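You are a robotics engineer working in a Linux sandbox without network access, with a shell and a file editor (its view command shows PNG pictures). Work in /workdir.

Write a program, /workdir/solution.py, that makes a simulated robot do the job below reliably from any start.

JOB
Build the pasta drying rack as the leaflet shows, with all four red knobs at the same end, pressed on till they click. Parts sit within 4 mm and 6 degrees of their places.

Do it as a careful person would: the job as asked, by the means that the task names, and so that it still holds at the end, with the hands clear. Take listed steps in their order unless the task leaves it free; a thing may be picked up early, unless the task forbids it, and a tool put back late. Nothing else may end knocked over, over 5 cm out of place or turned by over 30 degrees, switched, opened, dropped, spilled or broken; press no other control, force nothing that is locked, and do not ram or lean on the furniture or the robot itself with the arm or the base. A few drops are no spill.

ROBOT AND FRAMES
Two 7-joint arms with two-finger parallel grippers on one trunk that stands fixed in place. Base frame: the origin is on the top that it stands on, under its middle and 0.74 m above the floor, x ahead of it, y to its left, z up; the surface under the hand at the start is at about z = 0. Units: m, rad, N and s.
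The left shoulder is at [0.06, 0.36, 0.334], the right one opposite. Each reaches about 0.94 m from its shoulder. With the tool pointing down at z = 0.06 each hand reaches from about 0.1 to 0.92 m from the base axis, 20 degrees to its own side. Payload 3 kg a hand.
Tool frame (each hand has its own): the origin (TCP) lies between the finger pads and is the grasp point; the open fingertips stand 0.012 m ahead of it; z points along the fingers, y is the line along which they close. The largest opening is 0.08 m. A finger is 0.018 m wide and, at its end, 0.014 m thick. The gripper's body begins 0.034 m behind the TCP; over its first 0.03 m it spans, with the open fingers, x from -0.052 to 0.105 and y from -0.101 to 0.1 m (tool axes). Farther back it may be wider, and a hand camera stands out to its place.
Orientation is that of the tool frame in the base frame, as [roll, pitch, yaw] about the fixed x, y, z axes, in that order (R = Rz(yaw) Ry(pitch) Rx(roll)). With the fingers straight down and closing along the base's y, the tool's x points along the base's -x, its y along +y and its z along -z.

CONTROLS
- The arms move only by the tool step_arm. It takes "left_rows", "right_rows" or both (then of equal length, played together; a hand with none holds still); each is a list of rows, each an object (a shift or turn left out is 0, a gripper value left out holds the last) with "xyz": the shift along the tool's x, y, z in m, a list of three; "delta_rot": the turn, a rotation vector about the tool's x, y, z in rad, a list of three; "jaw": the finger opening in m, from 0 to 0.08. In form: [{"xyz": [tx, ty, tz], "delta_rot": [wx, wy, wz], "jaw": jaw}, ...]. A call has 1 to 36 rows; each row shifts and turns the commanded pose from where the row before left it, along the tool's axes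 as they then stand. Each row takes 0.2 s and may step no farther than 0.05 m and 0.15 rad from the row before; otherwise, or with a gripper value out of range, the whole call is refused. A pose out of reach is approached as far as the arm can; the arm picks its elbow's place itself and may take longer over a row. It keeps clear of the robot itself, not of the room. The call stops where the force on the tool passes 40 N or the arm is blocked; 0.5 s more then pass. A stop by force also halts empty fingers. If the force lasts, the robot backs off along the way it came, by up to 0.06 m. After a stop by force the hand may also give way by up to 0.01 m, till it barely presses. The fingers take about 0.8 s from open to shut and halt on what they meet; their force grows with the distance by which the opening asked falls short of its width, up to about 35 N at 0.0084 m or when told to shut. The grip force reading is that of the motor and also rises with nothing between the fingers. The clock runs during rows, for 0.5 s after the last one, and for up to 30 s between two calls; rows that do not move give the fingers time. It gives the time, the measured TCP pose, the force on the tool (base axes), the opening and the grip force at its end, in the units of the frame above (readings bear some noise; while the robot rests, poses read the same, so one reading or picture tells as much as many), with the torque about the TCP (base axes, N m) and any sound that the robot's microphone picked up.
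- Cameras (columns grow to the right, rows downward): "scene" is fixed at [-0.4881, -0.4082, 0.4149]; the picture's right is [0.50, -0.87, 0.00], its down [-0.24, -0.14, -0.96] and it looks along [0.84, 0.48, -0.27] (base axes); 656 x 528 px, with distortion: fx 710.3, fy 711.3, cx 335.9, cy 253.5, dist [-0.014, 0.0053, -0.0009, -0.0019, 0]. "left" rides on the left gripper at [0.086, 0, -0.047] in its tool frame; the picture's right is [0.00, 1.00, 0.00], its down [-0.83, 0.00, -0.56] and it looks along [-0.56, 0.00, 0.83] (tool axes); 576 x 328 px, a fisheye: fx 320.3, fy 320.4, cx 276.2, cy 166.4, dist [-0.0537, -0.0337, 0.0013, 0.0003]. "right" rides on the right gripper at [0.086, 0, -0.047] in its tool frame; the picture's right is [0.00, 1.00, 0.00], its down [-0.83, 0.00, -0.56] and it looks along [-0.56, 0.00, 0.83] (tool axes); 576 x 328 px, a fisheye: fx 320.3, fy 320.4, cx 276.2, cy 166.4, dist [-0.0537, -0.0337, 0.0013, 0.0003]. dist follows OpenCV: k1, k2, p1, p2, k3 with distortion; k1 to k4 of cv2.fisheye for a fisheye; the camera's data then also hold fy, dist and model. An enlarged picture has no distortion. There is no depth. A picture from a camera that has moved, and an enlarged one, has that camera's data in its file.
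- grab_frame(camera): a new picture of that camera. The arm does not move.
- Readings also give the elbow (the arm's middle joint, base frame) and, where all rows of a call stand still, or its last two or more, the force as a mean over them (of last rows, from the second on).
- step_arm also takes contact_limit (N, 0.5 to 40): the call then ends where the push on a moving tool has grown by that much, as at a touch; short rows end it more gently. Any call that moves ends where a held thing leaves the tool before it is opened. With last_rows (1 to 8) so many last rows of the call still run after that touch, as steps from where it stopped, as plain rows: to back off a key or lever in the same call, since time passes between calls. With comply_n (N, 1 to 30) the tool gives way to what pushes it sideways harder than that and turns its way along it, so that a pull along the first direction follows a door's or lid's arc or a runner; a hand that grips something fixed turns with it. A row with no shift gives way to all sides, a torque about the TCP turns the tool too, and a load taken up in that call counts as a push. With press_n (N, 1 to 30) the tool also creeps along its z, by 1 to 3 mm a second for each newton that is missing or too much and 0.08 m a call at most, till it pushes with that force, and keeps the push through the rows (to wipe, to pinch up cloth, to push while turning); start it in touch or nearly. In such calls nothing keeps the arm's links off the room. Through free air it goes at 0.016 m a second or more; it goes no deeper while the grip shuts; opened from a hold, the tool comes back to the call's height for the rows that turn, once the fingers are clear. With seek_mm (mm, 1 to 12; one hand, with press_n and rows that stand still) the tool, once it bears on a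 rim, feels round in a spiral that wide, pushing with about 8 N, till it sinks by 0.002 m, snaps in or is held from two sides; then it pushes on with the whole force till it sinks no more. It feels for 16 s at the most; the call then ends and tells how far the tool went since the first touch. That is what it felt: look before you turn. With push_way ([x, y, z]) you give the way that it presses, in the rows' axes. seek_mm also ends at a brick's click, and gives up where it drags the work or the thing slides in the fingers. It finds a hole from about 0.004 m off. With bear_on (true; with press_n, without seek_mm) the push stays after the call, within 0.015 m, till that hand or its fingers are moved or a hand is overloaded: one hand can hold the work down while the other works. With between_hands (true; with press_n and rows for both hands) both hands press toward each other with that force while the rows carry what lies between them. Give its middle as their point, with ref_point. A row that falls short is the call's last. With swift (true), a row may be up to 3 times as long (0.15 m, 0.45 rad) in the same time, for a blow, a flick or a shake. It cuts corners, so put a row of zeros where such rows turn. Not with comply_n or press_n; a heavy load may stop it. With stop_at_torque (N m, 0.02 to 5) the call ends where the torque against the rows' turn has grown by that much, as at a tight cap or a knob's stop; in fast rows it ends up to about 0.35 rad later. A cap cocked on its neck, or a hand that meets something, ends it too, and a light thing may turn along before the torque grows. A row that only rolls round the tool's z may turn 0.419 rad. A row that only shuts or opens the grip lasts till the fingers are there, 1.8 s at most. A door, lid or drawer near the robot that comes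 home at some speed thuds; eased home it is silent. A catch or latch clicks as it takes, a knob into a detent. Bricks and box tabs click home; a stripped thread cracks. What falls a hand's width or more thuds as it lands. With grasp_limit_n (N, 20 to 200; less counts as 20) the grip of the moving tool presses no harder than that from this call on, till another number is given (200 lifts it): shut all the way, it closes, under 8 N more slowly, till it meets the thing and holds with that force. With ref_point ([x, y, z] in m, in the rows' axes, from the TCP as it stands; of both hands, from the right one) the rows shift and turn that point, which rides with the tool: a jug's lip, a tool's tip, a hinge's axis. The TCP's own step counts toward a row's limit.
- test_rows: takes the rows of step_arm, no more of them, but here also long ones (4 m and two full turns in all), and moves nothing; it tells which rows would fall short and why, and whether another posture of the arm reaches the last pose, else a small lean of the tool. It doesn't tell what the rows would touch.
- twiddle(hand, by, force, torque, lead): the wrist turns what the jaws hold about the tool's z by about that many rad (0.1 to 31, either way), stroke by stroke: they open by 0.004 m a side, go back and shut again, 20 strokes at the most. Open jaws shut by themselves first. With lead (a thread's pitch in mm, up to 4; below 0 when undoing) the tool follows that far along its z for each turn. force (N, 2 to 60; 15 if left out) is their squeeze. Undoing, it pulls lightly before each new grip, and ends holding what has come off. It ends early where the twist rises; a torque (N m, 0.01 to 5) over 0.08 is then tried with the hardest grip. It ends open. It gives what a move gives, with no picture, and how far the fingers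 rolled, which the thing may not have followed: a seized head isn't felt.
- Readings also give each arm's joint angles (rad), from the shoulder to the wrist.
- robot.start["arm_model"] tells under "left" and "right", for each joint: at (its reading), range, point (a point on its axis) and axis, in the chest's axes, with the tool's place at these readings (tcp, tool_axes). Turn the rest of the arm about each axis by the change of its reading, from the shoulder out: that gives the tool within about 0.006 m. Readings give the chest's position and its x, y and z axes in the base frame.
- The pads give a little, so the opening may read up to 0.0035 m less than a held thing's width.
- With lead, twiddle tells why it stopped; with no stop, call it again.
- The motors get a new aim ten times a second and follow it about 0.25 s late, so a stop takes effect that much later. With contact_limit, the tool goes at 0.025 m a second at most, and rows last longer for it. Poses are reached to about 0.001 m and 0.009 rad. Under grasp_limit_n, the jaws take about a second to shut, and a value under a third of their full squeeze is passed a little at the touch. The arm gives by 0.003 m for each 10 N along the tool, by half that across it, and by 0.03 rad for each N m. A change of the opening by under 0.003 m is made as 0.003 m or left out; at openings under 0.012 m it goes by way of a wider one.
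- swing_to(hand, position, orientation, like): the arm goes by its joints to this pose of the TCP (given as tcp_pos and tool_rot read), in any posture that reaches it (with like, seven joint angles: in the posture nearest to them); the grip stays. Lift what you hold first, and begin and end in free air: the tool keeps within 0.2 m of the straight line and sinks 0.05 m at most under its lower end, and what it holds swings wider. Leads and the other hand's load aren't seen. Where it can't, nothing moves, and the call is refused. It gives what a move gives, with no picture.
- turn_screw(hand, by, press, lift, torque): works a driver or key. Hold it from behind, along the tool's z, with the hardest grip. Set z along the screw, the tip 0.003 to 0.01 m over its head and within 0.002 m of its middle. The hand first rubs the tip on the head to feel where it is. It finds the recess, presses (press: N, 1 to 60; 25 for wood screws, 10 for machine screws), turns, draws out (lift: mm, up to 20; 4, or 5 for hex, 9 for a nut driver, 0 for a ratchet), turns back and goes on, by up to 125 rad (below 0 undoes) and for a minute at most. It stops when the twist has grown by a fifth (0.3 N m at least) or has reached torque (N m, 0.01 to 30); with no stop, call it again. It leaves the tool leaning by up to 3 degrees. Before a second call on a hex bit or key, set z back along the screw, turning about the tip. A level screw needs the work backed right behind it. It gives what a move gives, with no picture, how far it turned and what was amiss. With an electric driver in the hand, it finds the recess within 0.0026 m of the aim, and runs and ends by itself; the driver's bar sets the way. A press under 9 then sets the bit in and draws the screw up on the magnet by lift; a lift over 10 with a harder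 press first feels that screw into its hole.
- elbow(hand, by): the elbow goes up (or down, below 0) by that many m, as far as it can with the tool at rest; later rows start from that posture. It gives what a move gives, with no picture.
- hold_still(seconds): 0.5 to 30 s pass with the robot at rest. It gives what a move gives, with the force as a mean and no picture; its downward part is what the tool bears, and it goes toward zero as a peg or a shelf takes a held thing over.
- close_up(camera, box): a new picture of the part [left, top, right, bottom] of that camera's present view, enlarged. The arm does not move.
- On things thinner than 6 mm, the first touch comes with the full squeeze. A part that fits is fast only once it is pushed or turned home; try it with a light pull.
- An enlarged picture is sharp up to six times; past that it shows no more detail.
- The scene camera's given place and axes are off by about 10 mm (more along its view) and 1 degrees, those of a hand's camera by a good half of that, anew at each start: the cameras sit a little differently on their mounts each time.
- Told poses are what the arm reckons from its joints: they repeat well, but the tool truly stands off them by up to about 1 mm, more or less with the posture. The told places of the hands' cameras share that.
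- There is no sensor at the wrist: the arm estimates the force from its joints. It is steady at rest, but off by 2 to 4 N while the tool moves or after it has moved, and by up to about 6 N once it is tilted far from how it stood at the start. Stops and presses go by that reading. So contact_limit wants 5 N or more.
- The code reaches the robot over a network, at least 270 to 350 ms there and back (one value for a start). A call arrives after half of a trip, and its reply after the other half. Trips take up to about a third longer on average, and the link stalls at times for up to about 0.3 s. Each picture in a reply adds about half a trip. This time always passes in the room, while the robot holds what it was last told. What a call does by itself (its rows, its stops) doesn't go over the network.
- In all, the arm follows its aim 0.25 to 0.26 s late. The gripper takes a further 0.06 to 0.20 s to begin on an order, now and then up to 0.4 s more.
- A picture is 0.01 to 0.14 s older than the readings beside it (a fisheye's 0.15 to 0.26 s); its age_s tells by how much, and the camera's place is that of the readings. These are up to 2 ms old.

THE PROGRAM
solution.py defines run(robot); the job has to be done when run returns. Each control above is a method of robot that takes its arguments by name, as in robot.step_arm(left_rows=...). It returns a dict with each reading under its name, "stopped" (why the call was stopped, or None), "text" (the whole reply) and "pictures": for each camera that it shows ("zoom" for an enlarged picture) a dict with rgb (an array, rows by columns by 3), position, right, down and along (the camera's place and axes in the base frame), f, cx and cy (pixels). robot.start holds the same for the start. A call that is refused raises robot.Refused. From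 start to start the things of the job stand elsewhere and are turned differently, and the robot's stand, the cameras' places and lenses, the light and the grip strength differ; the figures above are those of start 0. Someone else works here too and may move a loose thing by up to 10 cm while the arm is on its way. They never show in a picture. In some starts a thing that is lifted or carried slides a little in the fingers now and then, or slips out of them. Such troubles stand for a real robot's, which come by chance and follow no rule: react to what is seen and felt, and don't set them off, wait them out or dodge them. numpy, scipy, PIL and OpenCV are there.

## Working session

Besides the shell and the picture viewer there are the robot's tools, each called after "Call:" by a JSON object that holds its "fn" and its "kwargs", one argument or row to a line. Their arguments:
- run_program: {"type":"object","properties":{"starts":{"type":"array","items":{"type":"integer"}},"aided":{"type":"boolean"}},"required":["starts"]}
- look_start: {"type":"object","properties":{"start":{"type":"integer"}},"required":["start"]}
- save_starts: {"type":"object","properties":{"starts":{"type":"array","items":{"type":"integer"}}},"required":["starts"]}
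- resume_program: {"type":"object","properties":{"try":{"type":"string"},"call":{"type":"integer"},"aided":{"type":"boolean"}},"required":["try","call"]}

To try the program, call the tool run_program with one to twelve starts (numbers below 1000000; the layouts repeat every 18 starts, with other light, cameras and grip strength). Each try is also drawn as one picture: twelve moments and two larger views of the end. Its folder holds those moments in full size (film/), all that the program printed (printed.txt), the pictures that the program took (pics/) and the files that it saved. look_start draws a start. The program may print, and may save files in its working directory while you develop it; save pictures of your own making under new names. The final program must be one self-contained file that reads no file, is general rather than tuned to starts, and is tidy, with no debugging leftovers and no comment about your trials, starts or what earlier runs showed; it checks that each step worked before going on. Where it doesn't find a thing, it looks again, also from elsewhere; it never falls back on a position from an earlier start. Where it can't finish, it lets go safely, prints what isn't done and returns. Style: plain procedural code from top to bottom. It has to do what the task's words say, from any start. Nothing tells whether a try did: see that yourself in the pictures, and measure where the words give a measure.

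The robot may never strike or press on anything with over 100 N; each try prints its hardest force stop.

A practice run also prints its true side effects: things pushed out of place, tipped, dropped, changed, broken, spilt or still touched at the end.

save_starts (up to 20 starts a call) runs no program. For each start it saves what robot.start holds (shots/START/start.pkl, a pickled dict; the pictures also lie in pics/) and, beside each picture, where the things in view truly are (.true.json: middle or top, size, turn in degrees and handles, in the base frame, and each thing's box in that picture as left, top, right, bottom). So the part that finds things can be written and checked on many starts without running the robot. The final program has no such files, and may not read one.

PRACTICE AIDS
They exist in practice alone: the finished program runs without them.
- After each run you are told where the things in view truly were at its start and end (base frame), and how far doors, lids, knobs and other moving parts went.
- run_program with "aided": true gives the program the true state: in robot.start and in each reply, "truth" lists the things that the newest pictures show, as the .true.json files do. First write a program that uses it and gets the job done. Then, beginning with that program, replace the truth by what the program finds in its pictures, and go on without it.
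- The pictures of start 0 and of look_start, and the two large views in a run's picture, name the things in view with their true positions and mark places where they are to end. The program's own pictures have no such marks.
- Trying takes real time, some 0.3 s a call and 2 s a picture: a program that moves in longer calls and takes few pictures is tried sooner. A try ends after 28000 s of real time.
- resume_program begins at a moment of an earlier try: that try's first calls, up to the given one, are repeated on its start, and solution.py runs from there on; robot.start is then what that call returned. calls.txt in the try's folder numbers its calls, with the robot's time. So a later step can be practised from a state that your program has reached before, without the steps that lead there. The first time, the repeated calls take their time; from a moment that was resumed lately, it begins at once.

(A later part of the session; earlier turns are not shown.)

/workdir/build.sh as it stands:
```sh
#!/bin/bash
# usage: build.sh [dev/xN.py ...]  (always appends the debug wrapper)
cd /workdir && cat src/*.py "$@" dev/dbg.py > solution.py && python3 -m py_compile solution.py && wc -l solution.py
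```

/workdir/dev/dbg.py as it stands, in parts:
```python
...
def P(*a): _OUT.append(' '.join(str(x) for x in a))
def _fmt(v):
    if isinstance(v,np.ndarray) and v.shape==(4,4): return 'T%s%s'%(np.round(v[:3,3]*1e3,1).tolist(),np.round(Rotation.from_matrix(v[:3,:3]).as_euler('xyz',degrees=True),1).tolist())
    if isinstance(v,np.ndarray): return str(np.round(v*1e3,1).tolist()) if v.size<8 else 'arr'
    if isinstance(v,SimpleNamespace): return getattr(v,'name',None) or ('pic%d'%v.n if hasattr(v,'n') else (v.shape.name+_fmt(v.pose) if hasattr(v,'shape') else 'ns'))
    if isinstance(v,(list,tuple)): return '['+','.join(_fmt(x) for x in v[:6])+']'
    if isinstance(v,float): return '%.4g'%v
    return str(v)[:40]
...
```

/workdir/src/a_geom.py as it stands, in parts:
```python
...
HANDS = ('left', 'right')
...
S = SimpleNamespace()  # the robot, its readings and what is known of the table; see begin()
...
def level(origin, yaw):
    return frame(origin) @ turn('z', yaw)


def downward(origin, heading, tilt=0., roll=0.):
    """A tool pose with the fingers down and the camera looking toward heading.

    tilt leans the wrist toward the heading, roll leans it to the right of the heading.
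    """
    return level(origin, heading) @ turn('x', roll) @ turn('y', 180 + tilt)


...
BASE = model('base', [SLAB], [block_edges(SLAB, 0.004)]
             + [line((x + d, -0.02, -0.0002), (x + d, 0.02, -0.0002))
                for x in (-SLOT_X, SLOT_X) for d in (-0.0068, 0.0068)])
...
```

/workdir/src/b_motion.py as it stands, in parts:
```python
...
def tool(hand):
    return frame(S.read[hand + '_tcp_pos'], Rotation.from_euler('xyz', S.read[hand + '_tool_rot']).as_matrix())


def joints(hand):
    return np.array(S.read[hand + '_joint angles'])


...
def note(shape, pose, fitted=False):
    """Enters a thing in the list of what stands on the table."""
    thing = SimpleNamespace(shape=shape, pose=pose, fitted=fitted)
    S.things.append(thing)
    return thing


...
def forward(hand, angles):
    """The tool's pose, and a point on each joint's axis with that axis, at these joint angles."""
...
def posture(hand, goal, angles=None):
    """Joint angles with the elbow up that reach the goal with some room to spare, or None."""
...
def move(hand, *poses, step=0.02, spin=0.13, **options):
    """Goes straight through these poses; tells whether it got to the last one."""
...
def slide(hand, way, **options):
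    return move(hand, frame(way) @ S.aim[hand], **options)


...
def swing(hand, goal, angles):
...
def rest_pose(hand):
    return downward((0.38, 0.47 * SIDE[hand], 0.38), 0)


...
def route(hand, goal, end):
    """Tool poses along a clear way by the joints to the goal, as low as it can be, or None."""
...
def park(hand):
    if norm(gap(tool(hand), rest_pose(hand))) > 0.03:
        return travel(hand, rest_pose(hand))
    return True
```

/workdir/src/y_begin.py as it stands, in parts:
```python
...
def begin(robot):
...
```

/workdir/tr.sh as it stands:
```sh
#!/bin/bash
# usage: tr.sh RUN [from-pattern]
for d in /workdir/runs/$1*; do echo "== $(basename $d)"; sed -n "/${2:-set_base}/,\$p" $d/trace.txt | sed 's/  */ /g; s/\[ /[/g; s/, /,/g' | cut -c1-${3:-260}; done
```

View /workdir/tmp/m.png

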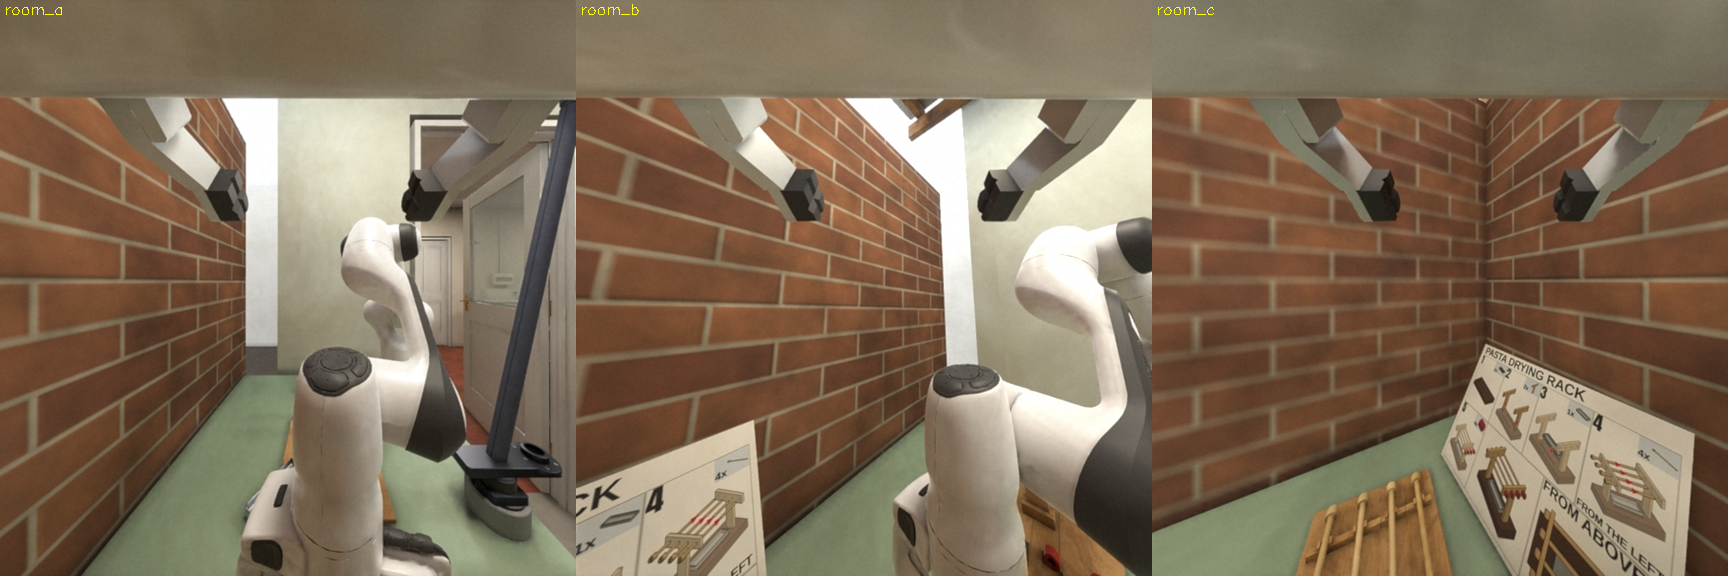

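```bash
cd /workdir && cat > dev/x6.py <<'EOF'

def run(robot):
    begin(robot); note(BASE,level((0.5,0,-0.2),0))
    for hand in HANDS: slide(hand,(0,0,max(0,0.4-tool(hand)[2,3])),step=0.04)
    for hand in HANDS: park(hand)
    h='right'
    def show(tag):
        q=posture(h,tool(h)); e=forward(h,q)[1][3] if q is not None else np.zeros(3)
        P(tag,'%.1f'%S.read['time_s'],_fmt(tool(h)[:3,3]),np.round(joints(h),2).tolist(),'elbow',np.array(S.read[h+'_elbow'])*1e3,'dev',(np.array(S.read[h+'_elbow'])-e)*1e3)
    goals=[downward((.37,.2,.26),-80,10),rest_pose(h),downward((.39,-.14,.34),15,20),downward((.326,-.254,.315),90,-2),downward((.3,-.3,.25),0,20),downward((.37,.12,.25),0,20)]
    for goal in goals:
        end=posture(h,goal); way=route(h,goal,end)
        for part in np.array_split(np.arange(len(way)),3):
            move(h,*[way[i] for i in part],step=0.045,spin=0.145); show('  rows')
        swing(h,goal,end); show('swing')
    for goal in goals:
        swing(h,goal,posture(h,goal)); show('direct')
EOF
./build.sh dev/x6.py
```

```text
1277 solution.py
```

Call:
{"fn": "run_program", "kwargs": {
  "starts": [20],
  "aided": true
}}

```text
start 20: the program ran to its end; ended at 12 s after 8 calls; force stops 0; side effects: none; picture: runs/013_start20/film.png
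truly, at the start (base frame, m): pasta rack base middle [0.237, -0.005, 0.019], turned 51.0 degrees; flour tray middle [0.393, -0.261, 0.018], turned -94.0 degrees; rack upright middle [0.315, -0.362, 0.094], turned -94.0 degrees; rack upright middle [0.31, -0.427, 0.094], turned -94.0 degrees; drying rod middle [0.242, 0.364, 0.027], turned 168.0 degrees; drying rod middle [0.291, 0.354, 0.027], turned 168.0 degrees; drying rod middle [0.34, 0.343, 0.027], turned 168.0 degrees; drying rod middle [0.389, 0.332, 0.027], turned -12.0 degrees; rod knob middle [0.242, -0.211, 0.021], turned -5.0 degrees; rod knob middle [0.237, -0.271, 0.021], turned -5.0 degrees; rod knob middle [0.301, -0.216, 0.021], turned -5.0 degrees; rod knob middle [0.297, -0.276, 0.021], turned -5.0 degrees; pasta rack leaflet middle [0.582, 0.263, 0.133], turned -88.0 degrees; upright board middle [0.319, -0.318, 0.015], turned -94.0 degrees; gingham napkin middle [0.326, -0.618, 0.021], its own corners [[0.291, -0.567, 0.0], [0.237, -0.638, 0.0], [0.437, -0.716, 0.0], [0.397, -0.549, 0.0]], 32% lying open
truly, at the end (base frame, m): pasta rack base middle [0.237, -0.005, 0.019], turned 51.0 degrees; flour tray middle [0.393, -0.261, 0.018], turned -94.0 degrees; rack upright middle [0.315, -0.362, 0.094], turned -94.0 degrees; rack upright middle [0.31, -0.427, 0.094], turned -94.0 degrees; drying rod middle [0.242, 0.364, 0.027], turned 168.0 degrees; drying rod middle [0.291, 0.354, 0.027], turned 168.0 degrees; drying rod middle [0.34, 0.343, 0.027], turned 168.0 degrees; drying rod middle [0.389, 0.332, 0.027], turned -12.0 degrees; rod knob middle [0.242, -0.211, 0.021], turned -5.0 degrees; rod knob middle [0.237, -0.271, 0.021], turned -5.0 degrees; rod knob middle [0.301, -0.216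, 0.021], turned -5.0 degrees; rod knob middle [0.297, -0.276, 0.021], turned -5.0 degrees; gingham napkin middle [0.326, -0.618, 0.021], its own corners [[0.291, -0.567, 0.0], [0.237, -0.638, 0.0], [0.437, -0.716, 0.0], [0.397, -0.549, 0.0]], 32% lying open; rod board middle [0.315, 0.348, 0.014], turned -102.0 degrees; upright board middle [0.319, -0.318, 0.015], turned -94.0 degrees; pasta rack leaflet middle [0.582, 0.263, 0.133], turned -88.0 degrees
```

```bash
cd /workdir && ./tr.sh 013 rows
```

```text
== 013_start20
```

```bash
cd /workdir && ls -la . src dev tmp runs | head -120 && wc -l src/*.py dev/*.py && cat build.sh tr.sh
```

```text
.:
total 112
drwxr-xr-x 10 agent agent  4096 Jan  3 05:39 .
drwxr-xr-x 22 root  root   4096 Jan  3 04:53 ..
drwxr-xr-x  2 agent agent  4096 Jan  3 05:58 __pycache__
-rwxr-xr-x  1 agent agent   198 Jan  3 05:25 build.sh
drwxr-xr-x  2 agent agent  4096 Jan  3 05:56 dev
drwxr-xr-x  2 agent agent  4096 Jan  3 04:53 pics
drwxr-xr-x 26 agent agent  4096 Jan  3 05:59 runs
drwxr-xr-x 20 agent agent  4096 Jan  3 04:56 shots
-rw-r--r--  1 agent agent 61682 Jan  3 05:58 solution.py
drwxr-xr-x  2 agent agent  4096 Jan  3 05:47 src
drwxr-xr-x  3 agent agent  4096 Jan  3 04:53 start0
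drwxr-xr-x  2 agent agent  4096 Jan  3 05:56 tmp
-rwxr-xr-x  1 agent agent   211 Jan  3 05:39 tr.sh

dev:
total 60
drwxr-xr-x  2 agent agent 4096 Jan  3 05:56 .
drwxr-xr-x 10 agent agent 4096 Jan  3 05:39 ..
-rw-r--r--  1 agent agent 3621 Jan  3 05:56 dbg.py
-rw-r--r--  1 agent agent 4857 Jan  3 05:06 lib0.py
-rw-r--r--  1 agent agent 2709 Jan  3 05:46 off.py
-rw-r--r--  1 agent agent  797 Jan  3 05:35 show.py
-rw-r--r--  1 agent agent 3898 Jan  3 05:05 vis0.py
-rw-r--r--  1 agent agent 2705 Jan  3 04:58 x0.py
-rw-r--r--  1 agent agent 2353 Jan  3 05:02 x1.py
-rw-r--r--  1 agent agent 2109 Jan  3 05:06 x2.py
-rw-r--r--  1 agent agent 2916 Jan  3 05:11 x3.py
-rw-r--r--  1 agent agent  378 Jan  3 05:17 x4.py
-rw-r--r--  1 agent agent  624 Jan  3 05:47 x5.py
-rw-r--r--  1 agent agent  982 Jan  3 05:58 x6.py

runs:
total 104
drwxr-xr-x 26 agent agent 4096 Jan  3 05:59 .
drwxr-xr-x 10 agent agent 4096 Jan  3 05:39 ..
drwxr-xr-x  3 agent agent 4096 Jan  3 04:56 002_start1
drwxr-xr-x  4 agent agent 4096 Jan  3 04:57 003_start0
drwxr-xr-x  4 agent agent 4096 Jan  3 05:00 004_start0
drwxr-xr-x  4 agent agent 4096 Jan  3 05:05 005_start8
drwxr-xr-x  4 agent agent 4096 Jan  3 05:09 006_start16
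drwxr-xr-x  4 agent agent 4096 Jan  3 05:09 006_start4
drwxr-xr-x  4 agent agent 4096 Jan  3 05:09 006_start6
drwxr-xr-x  4 agent agent 4096 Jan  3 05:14 007_start13
drwxr-xr-x  4 agent agent 4096 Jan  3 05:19 008_start19
drwxr-xr-x  4 agent agent 4096 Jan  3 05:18 008_start20
drwxr-xr-x  4 agent agent 4096 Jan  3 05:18 008_start23
drwxr-xr-x  4 agent agent 4096 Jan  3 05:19 008_start27
drwxr-xr-x  4 agent agent 4096 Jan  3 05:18 008_start28
drwxr-xr-x  4 agent agent 4096 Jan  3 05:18 008_start33
drwxr-xr-x  4 agent agent 4096 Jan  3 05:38 009_start19
drwxr-xr-x  4 agent agent 4096 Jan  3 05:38 009_start20
drwxr-xr-x  4 agent agent 4096 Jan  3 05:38 009_start28
drwxr-xr-x  4 agent agent 4096 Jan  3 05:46 010_start20
drwxr-xr-x  4 agent agent 4096 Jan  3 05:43 010_start28
drwxr-xr-x  4 agent agent 4096 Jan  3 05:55 011_start19
drwxr-xr-x  4 agent agent 4096 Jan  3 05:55 011_start23
drwxr-xr-x  4 agent agent 4096 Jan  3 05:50 011_start28
drwxr-xr-x  4 agent agent 4096 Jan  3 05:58 012_start23
drwxr-xr-x  4 agent agent 4096 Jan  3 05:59 013_start20

src:
total 80
drwxr-xr-x  2 agent agent  4096 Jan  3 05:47 .
drwxr-xr-x 10 agent agent  4096 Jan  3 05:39 ..
-rw-r--r--  1 agent agent  8981 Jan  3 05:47 a_geom.py
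-rw-r--r--  1 agent agent  9298 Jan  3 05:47 b_motion.py
-rw-r--r--  1 agent agent 11437 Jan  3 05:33 c_vision.py
-rw-r--r--  1 agent agent  8861 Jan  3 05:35 d_find.py
-rw-r--r--  1 agent agent  6741 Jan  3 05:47 e_handle.py
-rw-r--r--  1 agent agent  3410 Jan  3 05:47 f_base.py
-rw-r--r--  1 agent agent  7479 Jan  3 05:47 g_upright.py
-rw-r--r--  1 agent agent   872 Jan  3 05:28 y_begin.py

tmp:
total 28152
drwxr-xr-x  2 agent agent     4096 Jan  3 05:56 .
drwxr-xr-x 10 agent agent     4096 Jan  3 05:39 ..
-rw-r--r--  1 agent agent     1291 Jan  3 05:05 c1.py
-rw-r--r--  1 agent agent     1328 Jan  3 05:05 c2.py
-rw-r--r--  1 agent agent      560 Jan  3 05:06 c3.py
-rw-r--r--  1 agent agent     2029 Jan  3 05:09 c4.py
-rw-r--r--  1 agent agent     3228 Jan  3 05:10 c5.py
-rw-r--r--  1 agent agent      301 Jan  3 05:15 c6.py
-rw-r--r--  1 agent agent 17986843 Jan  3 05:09 cal.pkl
-rw-r--r--  1 agent agent      293 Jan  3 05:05 ey.pkl
-rw-r--r--  1 agent agent      890 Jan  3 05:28 f1.py
-rw-r--r--  1 agent agent      571 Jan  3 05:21 f2.py
-rw-r--r--  1 agent agent     1011 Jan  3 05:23 f3.py
-rw-r--r--  1 agent agent      696 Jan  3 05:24 f4.py
-rw-r--r--  1 agent agent      328 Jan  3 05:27 f5.py
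-rw-r--r--  1 agent agent     1891 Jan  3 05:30 f6.py
-rw-r--r--  1 agent agent     1409 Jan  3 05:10 fing.pkl
-rw-r--r--  1 agent agent      780 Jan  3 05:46 g1.py
-rw-r--r--  1 agent agent      132 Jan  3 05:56 g2.py
-rw-r--r--  1 agent agent     1081 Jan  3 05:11 ik1.py
-rw-r--r--  1 agent agent     1503 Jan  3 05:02 lay.py
-rw-r--r--  1 agent agent    43016 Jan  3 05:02 layouts.pkl
-rw-r--r--  1 agent agent  1401319 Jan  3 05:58 m.png
-rw-r--r--  1 agent agent      595 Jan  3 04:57 mont.py
-rw-r--r--  1 agent agent      905 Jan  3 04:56 ov.py
-rw-r--r--  1 agent agent    21397 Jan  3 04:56 ov.txt
-rw-r--r--  1 agent agent  3057613 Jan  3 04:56 ov0.png
-rw-r--r--  1 agent agent  3097202 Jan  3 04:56 ov1.png
-rw-r--r--  1 agent agent  3056826 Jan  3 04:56 ov2.png
-rw-r--r--  1 agent agent    45154 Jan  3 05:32 rows.pkl
-rw-r--r--  1 agent agent      223 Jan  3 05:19 v1.py
  215 src/a_geom.py
  223 src/b_motion.py
  206 src/c_vision.py
  173 src/d_find.py
  149 src/e_handle.py
   62 src/f_base.py
  156 src/g_upright.py
   19 src/y_begin.py
   57 dev/dbg.py
   90 dev/lib0.py
   54 dev/off.py
   16 dev/show.py
   68 dev/vis0.py
   45 dev/x0.py
   35 dev/x1.py
   30 dev/x2.py
   42 dev/x3.py
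    9 dev/x4.py
   16 dev/x5.py
   17 dev/x6.py
 1682 total
#!/bin/bash
# usage: build.sh [dev/xN.py ...]  (always appends the debug wrapper)
cd /workdir && cat src/*.py "$@" dev/dbg.py > solution.py && python3 -m py_compile solution.py && wc -l solution.py
#!/bin/bash
# usage: tr.sh RUN [from-pattern]
for d in /workdir/runs/$1*; do echo "== $(basename $d)"; sed -n "/${2:-set_base}/,\$p" $d/trace.txt | sed 's/  */ /g; s/\[ /[/g; s/, /,/g' | cut -c1-${3:-260}; done
```

```bash
cd /workdir && cat src/a_geom.py src/b_motion.py
```

```text
"""Builds the pasta drying rack in the leaflet's order: base, uprights, tray, rods, knobs.

Parts are found with the hand cameras by fitting models of their edges. The right hand sets
the base, the uprights, the tray and the knobs; the left hand threads the rods. While one hand
fits a part, the other one watches or backs it.

Poses are 4 x 4 matrices in the robot's base frame; angles in arguments are in degrees.
"""
from itertools import islice, product
from types import SimpleNamespace

import cv2
import numpy as np
from numpy.linalg import inv, norm
from scipy.ndimage import gaussian_filter1d
from scipy.spatial.transform import Rotation

HANDS = ('left', 'right')
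OTHER = {'left': 'right', 'right': 'left'}
SIDE = {'left': 1, 'right': -1}
OPEN = 0.08

S = SimpleNamespace()  # the robot, its readings and what is known of the table; see begin()


class Setback(Exception):
    """A step did not go as it should."""


def require(condition, trouble):
    if not condition:
        raise Setback(trouble)


# ---------------------------------------------------------------- geometry

def frame(origin=(0, 0, 0), axes=np.eye(3)):
    pose = np.eye(4)
    pose[:3, :3], pose[:3, 3] = axes, origin
    return pose


def shift(x=0., y=0., z=0.):
    return frame((x, y, z))


def rotation(vector):
    return cv2.Rodrigues(np.array(vector, float))[0]


def turn(axis, degrees):
    return frame(axes=rotation(np.eye(3)['xyz'.index(axis)] * np.radians(degrees)))


def twist(six):
    return frame(six[:3], rotation(six[3:6]))


def gap(a, b):
    """The shift and the rotation vector that lead from pose a to pose b."""
    return np.r_[b[:3, 3] - a[:3, 3], cv2.Rodrigues(b[:3, :3] @ a[:3, :3].T)[0].ravel()]


def apply(pose, points):
    return np.asarray(points, float) @ pose[:3, :3].T + pose[:3, 3]


def unit(vectors):
    return vectors / np.maximum(norm(vectors, axis=-1, keepdims=True), 1e-12)


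def yaw_of(pose):
    return np.degrees(np.arctan2(pose[1, 0], pose[0, 0]))


def level(origin, yaw):
    return frame(origin) @ turn('z', yaw)


def downward(origin, heading, tilt=0., roll=0.):
    """A tool pose with the fingers down and the camera looking toward heading.

    tilt leans the wrist toward the heading, roll leans it to the right of the heading.
    """
    return level(origin, heading) @ turn('x', roll) @ turn('y', 180 + tilt)


def between(a, b, share):
    way = gap(a, b) * share
    return frame(a[:3, 3] + way[:3], rotation(way[3:]) @ a[:3, :3])


# ---------------------------------------------------------------- models of the parts
# An edge sample is a row: point, tangent, the normals of the two faces that meet there, and
# a radius for the outline of a cylinder. A block is a box given by two opposite corners.

def line(a, b, face=(0, 0, 0), other=(0, 0, 0), radius=0., every=0.003, inset=0.0015):
    a, b = np.array(a, float), np.array(b, float)
    length, way = norm(b - a), unit(b - a)
    along = np.linspace(inset, length - inset, max(3, int(length / every)))
    return np.c_[a + along[:, None] * way, np.tile(np.r_[way, face, other, radius], (len(along), 1))]


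def circle(x, radius, facing, y=0., hole=False, count=24):
    angle = np.arange(count) * 2 * np.pi / count
    out = np.c_[0 * angle, np.cos(angle), np.sin(angle)]
    face = np.tile([facing, 0, 0], (count, 1))
    return np.c_[(x, y, 0) + radius * out, np.cross([1, 0, 0], out), face, face if hole else out, 0 * angle]


def barrel(start, end, radius, every):
    return np.vstack([line((start, 0, 0), (end, 0, 0), radius=r, every=every) for r in (radius, -radius)])


def block_edges(block, every=0.003, inset=0.0015):
    corner, axis, lines = np.array(block, float), np.eye(3), []
    for i, s, t in product(range(3), (0, 1), (0, 1)):
        j, k = (i + 1) % 3, (i + 2) % 3
        foot = axis[j] * corner[s, j] + axis[k] * corner[t, k]
        lines.append(line(foot + axis[i] * corner[0, i], foot + axis[i] * corner[1, i],
                          axis[j] * (2 * s - 1), axis[k] * (2 * t - 1), every=every, inset=inset))
    return np.vstack(lines)


def skin(blocks, every=0.013):
    """Points spread over the faces of blocks."""
    points = []
    for low, high in np.array(blocks):
        ticks = [np.linspace(a, b, 2 + int((b - a) / every)) for a, b in zip(low, high)]
        grid = np.array(list(product(*ticks)))
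        points.append(grid[((grid == low) | (grid == high)).any(1)])
    return np.vstack(points)


def model(name, blocks, edges, hides=True, every=0.013):
    blocks = np.array(blocks)
    low, high = blocks.min((0, 1)), blocks.max((0, 1))
    return SimpleNamespace(name=name, blocks=blocks, edges=np.vstack(edges), hides=hides, skin=skin(blocks, every),
                           core=skin(0.6 * blocks + 0.4 * blocks.mean(1, keepdims=True), every / 2),
                           middle=(low + high) / 2, radius=norm(high - low) / 2)


# The base's origin is the middle of its top; x runs along it, from the heads to the knobs.
BASE_TOP, SLOT_X, SLOT_DEPTH = 0.032, 0.09, 0.022
SLAB = ((-0.1248, -0.0598, -BASE_TOP), (0.1248, 0.0598, -0.0002))
BASE = model('base', [SLAB], [block_edges(SLAB, 0.004)]
             + [line((x + d, -0.02, -0.0002), (x + d, 0.02, -0.0002))
                for x in (-SLOT_X, SLOT_X) for d in (-0.0068, 0.0068)])

# An upright's origin is the middle of its row of holes; x runs through them.
HOLES, POST = (-0.066, -0.022, 0.022, 0.066), 0.15
BAR = ((-0.006, -0.085, -0.018), (0.006, 0.085, 0.018))
LEG = ((-0.006, -0.02, -POST + 0.0003), (0.006, 0.02, -0.018))
T_EDGES = np.vstack([block_edges(BAR), block_edges(LEG)])
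UPRIGHT = model('upright', [BAR, LEG],
                [T_EDGES[(abs(T_EDGES[:, 2] + 0.018) > 1e-4) | (abs(T_EDGES[:, 1]) > 0.021)]]
                + [circle(0.006 * s, 0.0055, s, y, True, 16) for s in (-1, 1) for y in HOLES])

# The tray's origin is the middle of its underside.
TRAY_HEIGHT = 0.016
PAN = ((-0.065, -0.025, 0.0005), (0.065, 0.025, TRAY_HEIGHT - 0.0005))
PAN_EDGES = block_edges(PAN, inset=0.007)
TRAY = model('tray', [PAN], [PAN_EDGES[PAN_EDGES[:, 5] == 0]])

# A rod's origin is the shoulder under its head; x runs to its tip.
SHAFT, HEAD = 0.206, 0.016
ROD = model('rod', [((0, -0.005, -0.005), (SHAFT, 0.005, 0.005)), ((-HEAD, -0.009, -0.009), (0, 0.009, 0.009))],
            [barrel(0.004, SHAFT - 0.002, 0.005, 0.003), barrel(0.003 - HEAD, 0, 0.0093, 0.001),
             circle(0, 0.0093, 1), circle(-HEAD, 0.0063, -1), circle(SHAFT, 0.003, 1, count=16)], False)

# A knob's origin is its middle; x runs from its mouth to its closed end.
KNOB_HALF, KNOB_RADIUS = 0.01, 0.011
KNOB = model('knob', [((-KNOB_HALF, -0.01, -0.01), (KNOB_HALF, 0.01, 0.01))],
             [barrel(-KNOB_HALF, 0.007, KNOB_RADIUS, 0.001), circle(-KNOB_HALF, KNOB_RADIUS, -1, count=48),
              circle(KNOB_HALF, 0.008, 1, count=32), circle(-KNOB_HALF, 0.006, -1, hole=True)], False)

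# The leaflet's origin is the middle of its foot; x runs along the foot and the sheet leans toward y.
LEAFLET = model('leaflet', [((-0.21, 0.015 * i, 0), (0.21, 0.195, 0.0265 * (i + 1))) for i in range(10)],
                [line((x, 0, 0), end, every=0.006) for x in (-0.21, 0.21) for end in ((0, 0, 0), (x, 0.15, 0.265))],
                False, 0.06)

# The hand in its tool frame: palm, the boxes on its back and front, and a finger's sharp edges.
BODY = [((-0.021, -0.102, -0.1), (0.021, 0.102, -0.035)), ((-0.052, -0.018, -0.082), (-0.021, 0.018, -0.044)),
        ((0.07, -0.014, -0.082), (0.105, 0.014, -0.047)), ((0.021, -0.006, -0.1), (0.07, 0.006, -0.065)),
        ((-0.04, -0.09, -0.13), (0.04, 0.09, -0.1))]
BODY_SKIN = skin(BODY)
FINGER_LINES = 1e-3 * np.array([
    [(8.96, 9.47, 7.18), (9.23, 9.39, -7.59)], [(9.11, 14.26, 7.51), (9.33, 14.3, -7.98)],
    [(9.42, 16.23, -6.84), (10.56, 24.52, -21.03)], [(7.76, 2.24, 10.9), (8.43, 10.08, 10.5)],
    [(-6.5, 1.38, -6.18), (-6.81, 7.38, -6.2)], [(10.87, 10.79, -22.84), (10.65, 15.15, -22.58)]])


def finger_edges(opening):
    return np.vstack([line(*((ends + (0, opening / 2, 0)) * (1, side, 1)), every=0.0008, inset=0.0012)
                      for ends in FINGER_LINES for side in (-1, 1)])


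def finger_blocks(opening):
    finger = np.array([((-0.009, 0, -0.008), (0.009, 0.0145, 0.011)),
                       ((-0.01, 0.008, -0.016), (0.01, 0.021, -0.008)),
                       ((-0.0105, 0.01, -0.035), (0.0105, 0.026, -0.016))]) + (0, opening / 2, 0)
    return np.vstack([finger, np.sort(finger * (1, -1, 1), axis=1)])


def placed_blocks(items):
    """For (blocks, pose) pairs: each block's transform from the base frame, and its half size."""
    into = [inv(pose @ frame((low + high) / 2)) for blocks, pose in items for low, high in blocks]
    half = [(high - low) / 2 for blocks, pose in items for low, high in blocks]
    return np.reshape(into, (-1, 4, 4)), np.reshape(half, (-1, 1, 3))


def in_blocks(into, points):
    return points @ into[:, :3, :3].transpose(0, 2, 1) + into[:, None, :3, 3]


# ---------------------------------------------------------------- readings

def call(control, **arguments):
    reply = getattr(S.robot, control)(**arguments)
    S.read.update(reply)
    return reply


def tool(hand):
    return frame(S.read[hand + '_tcp_pos'], Rotation.from_euler('xyz', S.read[hand + '_tool_rot']).as_matrix())


def joints(hand):
    return np.array(S.read[hand + '_joint angles'])


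def opening(hand):
    return S.read[hand + '_gripper_width']


def force(hand):
    return np.array(S.read[hand + '_wrist_force'])


def note(shape, pose, fitted=False):
    """Enters a thing in the list of what stands on the table."""
    thing = SimpleNamespace(shape=shape, pose=pose, fitted=fitted)
    S.things.append(thing)
    return thing


def forget(thing):
    S.things = [other for other in S.things if other is not thing]


def hand_blocks(hand):
    return np.vstack([BODY, finger_blocks(opening(hand))]), tool(hand)


# ---------------------------------------------------------------- reach and clearance

def forward(hand, angles):
    """The tool's pose, and a point on each joint's axis with that axis, at these joint angles."""
    arm, pose, points, axes = S.arm[hand], S.chest, [], []
    for axis, point, angle in zip(arm.axes, arm.points, angles - arm.at):
        points.append(apply(pose, point))
        axes.append(pose[:3, :3] @ axis)
        spin = rotation(axis * angle)
        pose = pose @ frame(point - spin @ point, spin)
    return pose @ arm.tool, np.array(points), np.array(axes)


def posture(hand, goal, angles=None):
    """Joint angles with the elbow up that reach the goal with some room to spare, or None."""
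    low, high = S.arm[hand].low, S.arm[hand].high
    if angles is None:
        wrist = apply(goal, (0, 0, -0.2)) - S.arm[hand].points[0]
        bearing, heading = np.arctan2(wrist[1], wrist[0]), np.arctan2(-goal[0, 1], goal[1, 1])
        middle = (low[6] + high[6]) / 2
        roll = (SIDE[hand] * (heading - bearing) - middle + np.pi) % (2 * np.pi) - np.pi + middle
        angles = np.array([-SIDE[hand] * bearing, -0.3, 0, 2.3, 0, 1.1, roll])
    for step in range(40):
        pose, points, axes = forward(hand, angles)
        error = gap(pose, goal)
        if step > 8 and norm(error) < 2e-4:
            return angles if norm((points[4] - points[0])[:2]) > 0.16 or points[4][2] > 0.5 else None
        jacobian = np.vstack([np.cross(axes, pose[:3, 3] - points).T, axes.T])
        inverse = jacobian.T @ inv(jacobian @ jacobian.T + 1e-4 * np.eye(6))
        wish = np.maximum(0, low + 0.3 - angles) - np.maximum(0, angles - high + 0.3)
        wish[2] -= 0.3 * angles[2]
        change = inverse @ error + (step < 8) * (wish - inverse @ jacobian @ wish)
        angles = np.clip(angles + change * 0.4 / max(0.4, abs(change).max()), low, high)
    return None


def arm_balls(pose, points):
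    """Middles and radii of balls that cover an arm from its foot to the hand's flange."""
    foot = points[0] * (1, 1, 0.2)
    links = ((foot, points[0], 0.085), (points[0], points[3], 0.08), (points[3], points[4], 0.075),
             (apply(pose, (0, 0, -0.14)), apply(pose, (0, 0, -0.26)), 0.05))
    return (np.vstack([np.linspace(a, b, 6) for a, b, _ in links]),
            np.repeat([radius for _, _, radius in links], 6))


def surroundings(hand, apart=()):
    """What this hand has to keep off, apart from the things named."""
    other = OTHER[hand]
    items = [(thing.shape.blocks, thing.pose) for thing in S.things if not any(thing is a for a in apart)]
    items.append(hand_blocks(other))
    if S.held[other]:
        items.append((S.held[other].shape.blocks, tool(other) @ S.held[other].pose))
    return placed_blocks(items) + arm_balls(*forward(other, joints(other))[:2])


def clearance(hand, angles, around, jaw, load=None):
    """The least distance of the arm, the hand and its load from their surroundings."""
    into, half, other_balls, other_radii = around
    pose, points, _ = forward(hand, angles)
    balls, radii = arm_balls(pose, points)
    ends = [BODY_SKIN, skin(finger_blocks(jaw), 0.02)] + ([apply(load.pose, load.shape.skin)] if load else [])
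    ends = apply(pose, np.vstack(ends))
    middles, sizes = np.vstack([ends, balls[9:]]), np.r_[np.zeros(len(ends)), radii[9:]]
    beyond = abs(in_blocks(into, middles)) - half
    to_things = norm(np.maximum(beyond, 0), axis=2) + np.minimum(beyond.max(2), 0) - sizes
    to_other = norm(middles - other_balls[:, None], axis=2) - other_radii[:, None] - sizes - 0.035
    to_own = norm(ends - balls[:6, None], axis=2) - radii[:6, None]
    to_mast = norm(middles[:, :2], axis=1) - sizes - 0.02
    to_wall = S.wall - middles[:, 0] - sizes
    return min(to_things.min(), to_other.min(), to_own.min(), to_mast.min(), to_wall.min(),
               (middles[:, 2] - sizes).min())


def reachable(hand, poses, jaw, load=None, apart=(), margin=0.003):
    """Whether the hand can stand at each of these poses in turn without touching anything."""
    around, angles = surroundings(hand, apart), None
    for pose in poses:
        angles = posture(hand, pose, angles)
        if angles is None or clearance(hand, angles, around, jaw, load) < margin:
            return False
    return True


# ---------------------------------------------------------------- moving

def rows_between(a, b, step, spin):
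    way = gap(a, b)
    count = int(np.ceil(max(1, norm(way[:3]) / step, norm(way[3:]) / spin)))
    poses = [between(a, b, i / count) for i in range(count + 1)]
    steps = [gap(frame(), inv(p) @ q) for p, q in zip(poses, poses[1:])]
    return [{'xyz': six[:3].tolist(), 'delta_rot': six[3:].tolist()} for six in steps]


def move(hand, *poses, step=0.02, spin=0.13, **options):
    """Goes straight through these poses; tells whether it got to the last one."""
    rows = sum((rows_between(a, b, step, spin) for a, b in zip((S.aim[hand],) + poses, poses)), [])
    for first in range(0, len(rows), 36):
        if call('step_arm', **{hand + '_rows': rows[first:first + 36]}, **options)['stopped']:
            break
    left_over = gap(tool(hand), poses[-1])
    arrived = not S.read['stopped'] and norm(left_over[:3]) < 0.004 and norm(left_over[3:]) < 0.03
    S.aim[hand] = poses[-1] if arrived else tool(hand)
    return arrived


def slide(hand, way, **options):
    return move(hand, frame(way) @ S.aim[hand], **options)


def set_jaw(hand, width, **options):
    call('step_arm', **{hand + '_rows': [{'jaw': width}]}, **options)
    return opening(hand)


def swing(hand, goal, angles):
    try:
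        call('swing_to', hand=hand, position=goal[:3, 3].tolist(), like=angles.tolist(),
             orientation=Rotation.from_matrix(goal[:3, :3]).as_euler('xyz').tolist())
    except S.robot.Refused:
        return False
    S.aim[hand] = tool(hand) if S.read['stopped'] else goal
    return not S.read['stopped']


def rest_pose(hand):
    return downward((0.38, 0.47 * SIDE[hand], 0.38), 0)


def meets_robot(hand, poses):
    poses = [S.aim[hand]] + poses[::-1][::1 + len(poses) // 36][::-1]
    rows = sum((rows_between(a, b, 1, 4) for a, b in zip(poses, poses[1:])), [])
    return 'would meet' in S.robot.test_rows(**{hand + '_rows': rows})['text']


def route(hand, goal, end):
    """Tool poses along a clear way by the joints to the goal, as low as it can be, or None."""
    start, around = joints(hand), surroundings(hand)

    def room(angles):
        return clearance(hand, angles, around, opening(hand), S.held[hand])

    def over(pose, height, angles):
        lifts = (shift(out, 0, max(0, height - pose[2, 3])) @ pose for out in (0, 0.05))
        return next((a for a in (posture(hand, lift, angles) for lift in lifts) if a is not None), angles)

    def detours():
        yield []
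        for height in np.arange(min(goal[2, 3], tool(hand)[2, 3]) + 0.05, 0.55, 0.06):
            first, last = over(tool(hand), height, start), over(goal, height, end)
            yield from ([first], [last], [first, last])
        yield [first, posture(hand, rest_pose(hand)), last]

    at_start, at_end = room(start) - 0.002, room(end) - 0.002
    for stops in detours():
        legs = zip([start] + stops, stops + [end])
        way = np.vstack([np.linspace(a, b, 2 + int(abs(b - a).max() / 0.1))[1:] for a, b in legs])
        need = [min(0.015, at_start + 0.02 * abs(a - start).max(), at_end + 0.02 * abs(a - end).max()) for a in way]
        if all(room(angles) > least for angles, least in zip(way, need)):
            poses = [forward(hand, angles)[0] for angles in way[:-1]] + [goal]
            if not meets_robot(hand, poses):
                return poses
    return None


def travel(hand, goal):
    """Takes the hand through free air to the goal; tells whether it got there."""
    end = posture(hand, goal)
    way = None if end is None else route(hand, goal, end)
    if way is None:
        return False
    arrived = move(hand, *way, step=0.045, spin=0.145)
    if S.read['stopped']:
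        return False
    if norm(gap(tool(hand), goal)[:3]) < 0.05 and (not arrived or abs(joints(hand) - end).max() > 0.25):
        arrived = swing(hand, goal, end) or arrived
    return arrived


def park(hand):
    if norm(gap(tool(hand), rest_pose(hand))) > 0.03:
        return travel(hand, rest_pose(hand))
    return True
```

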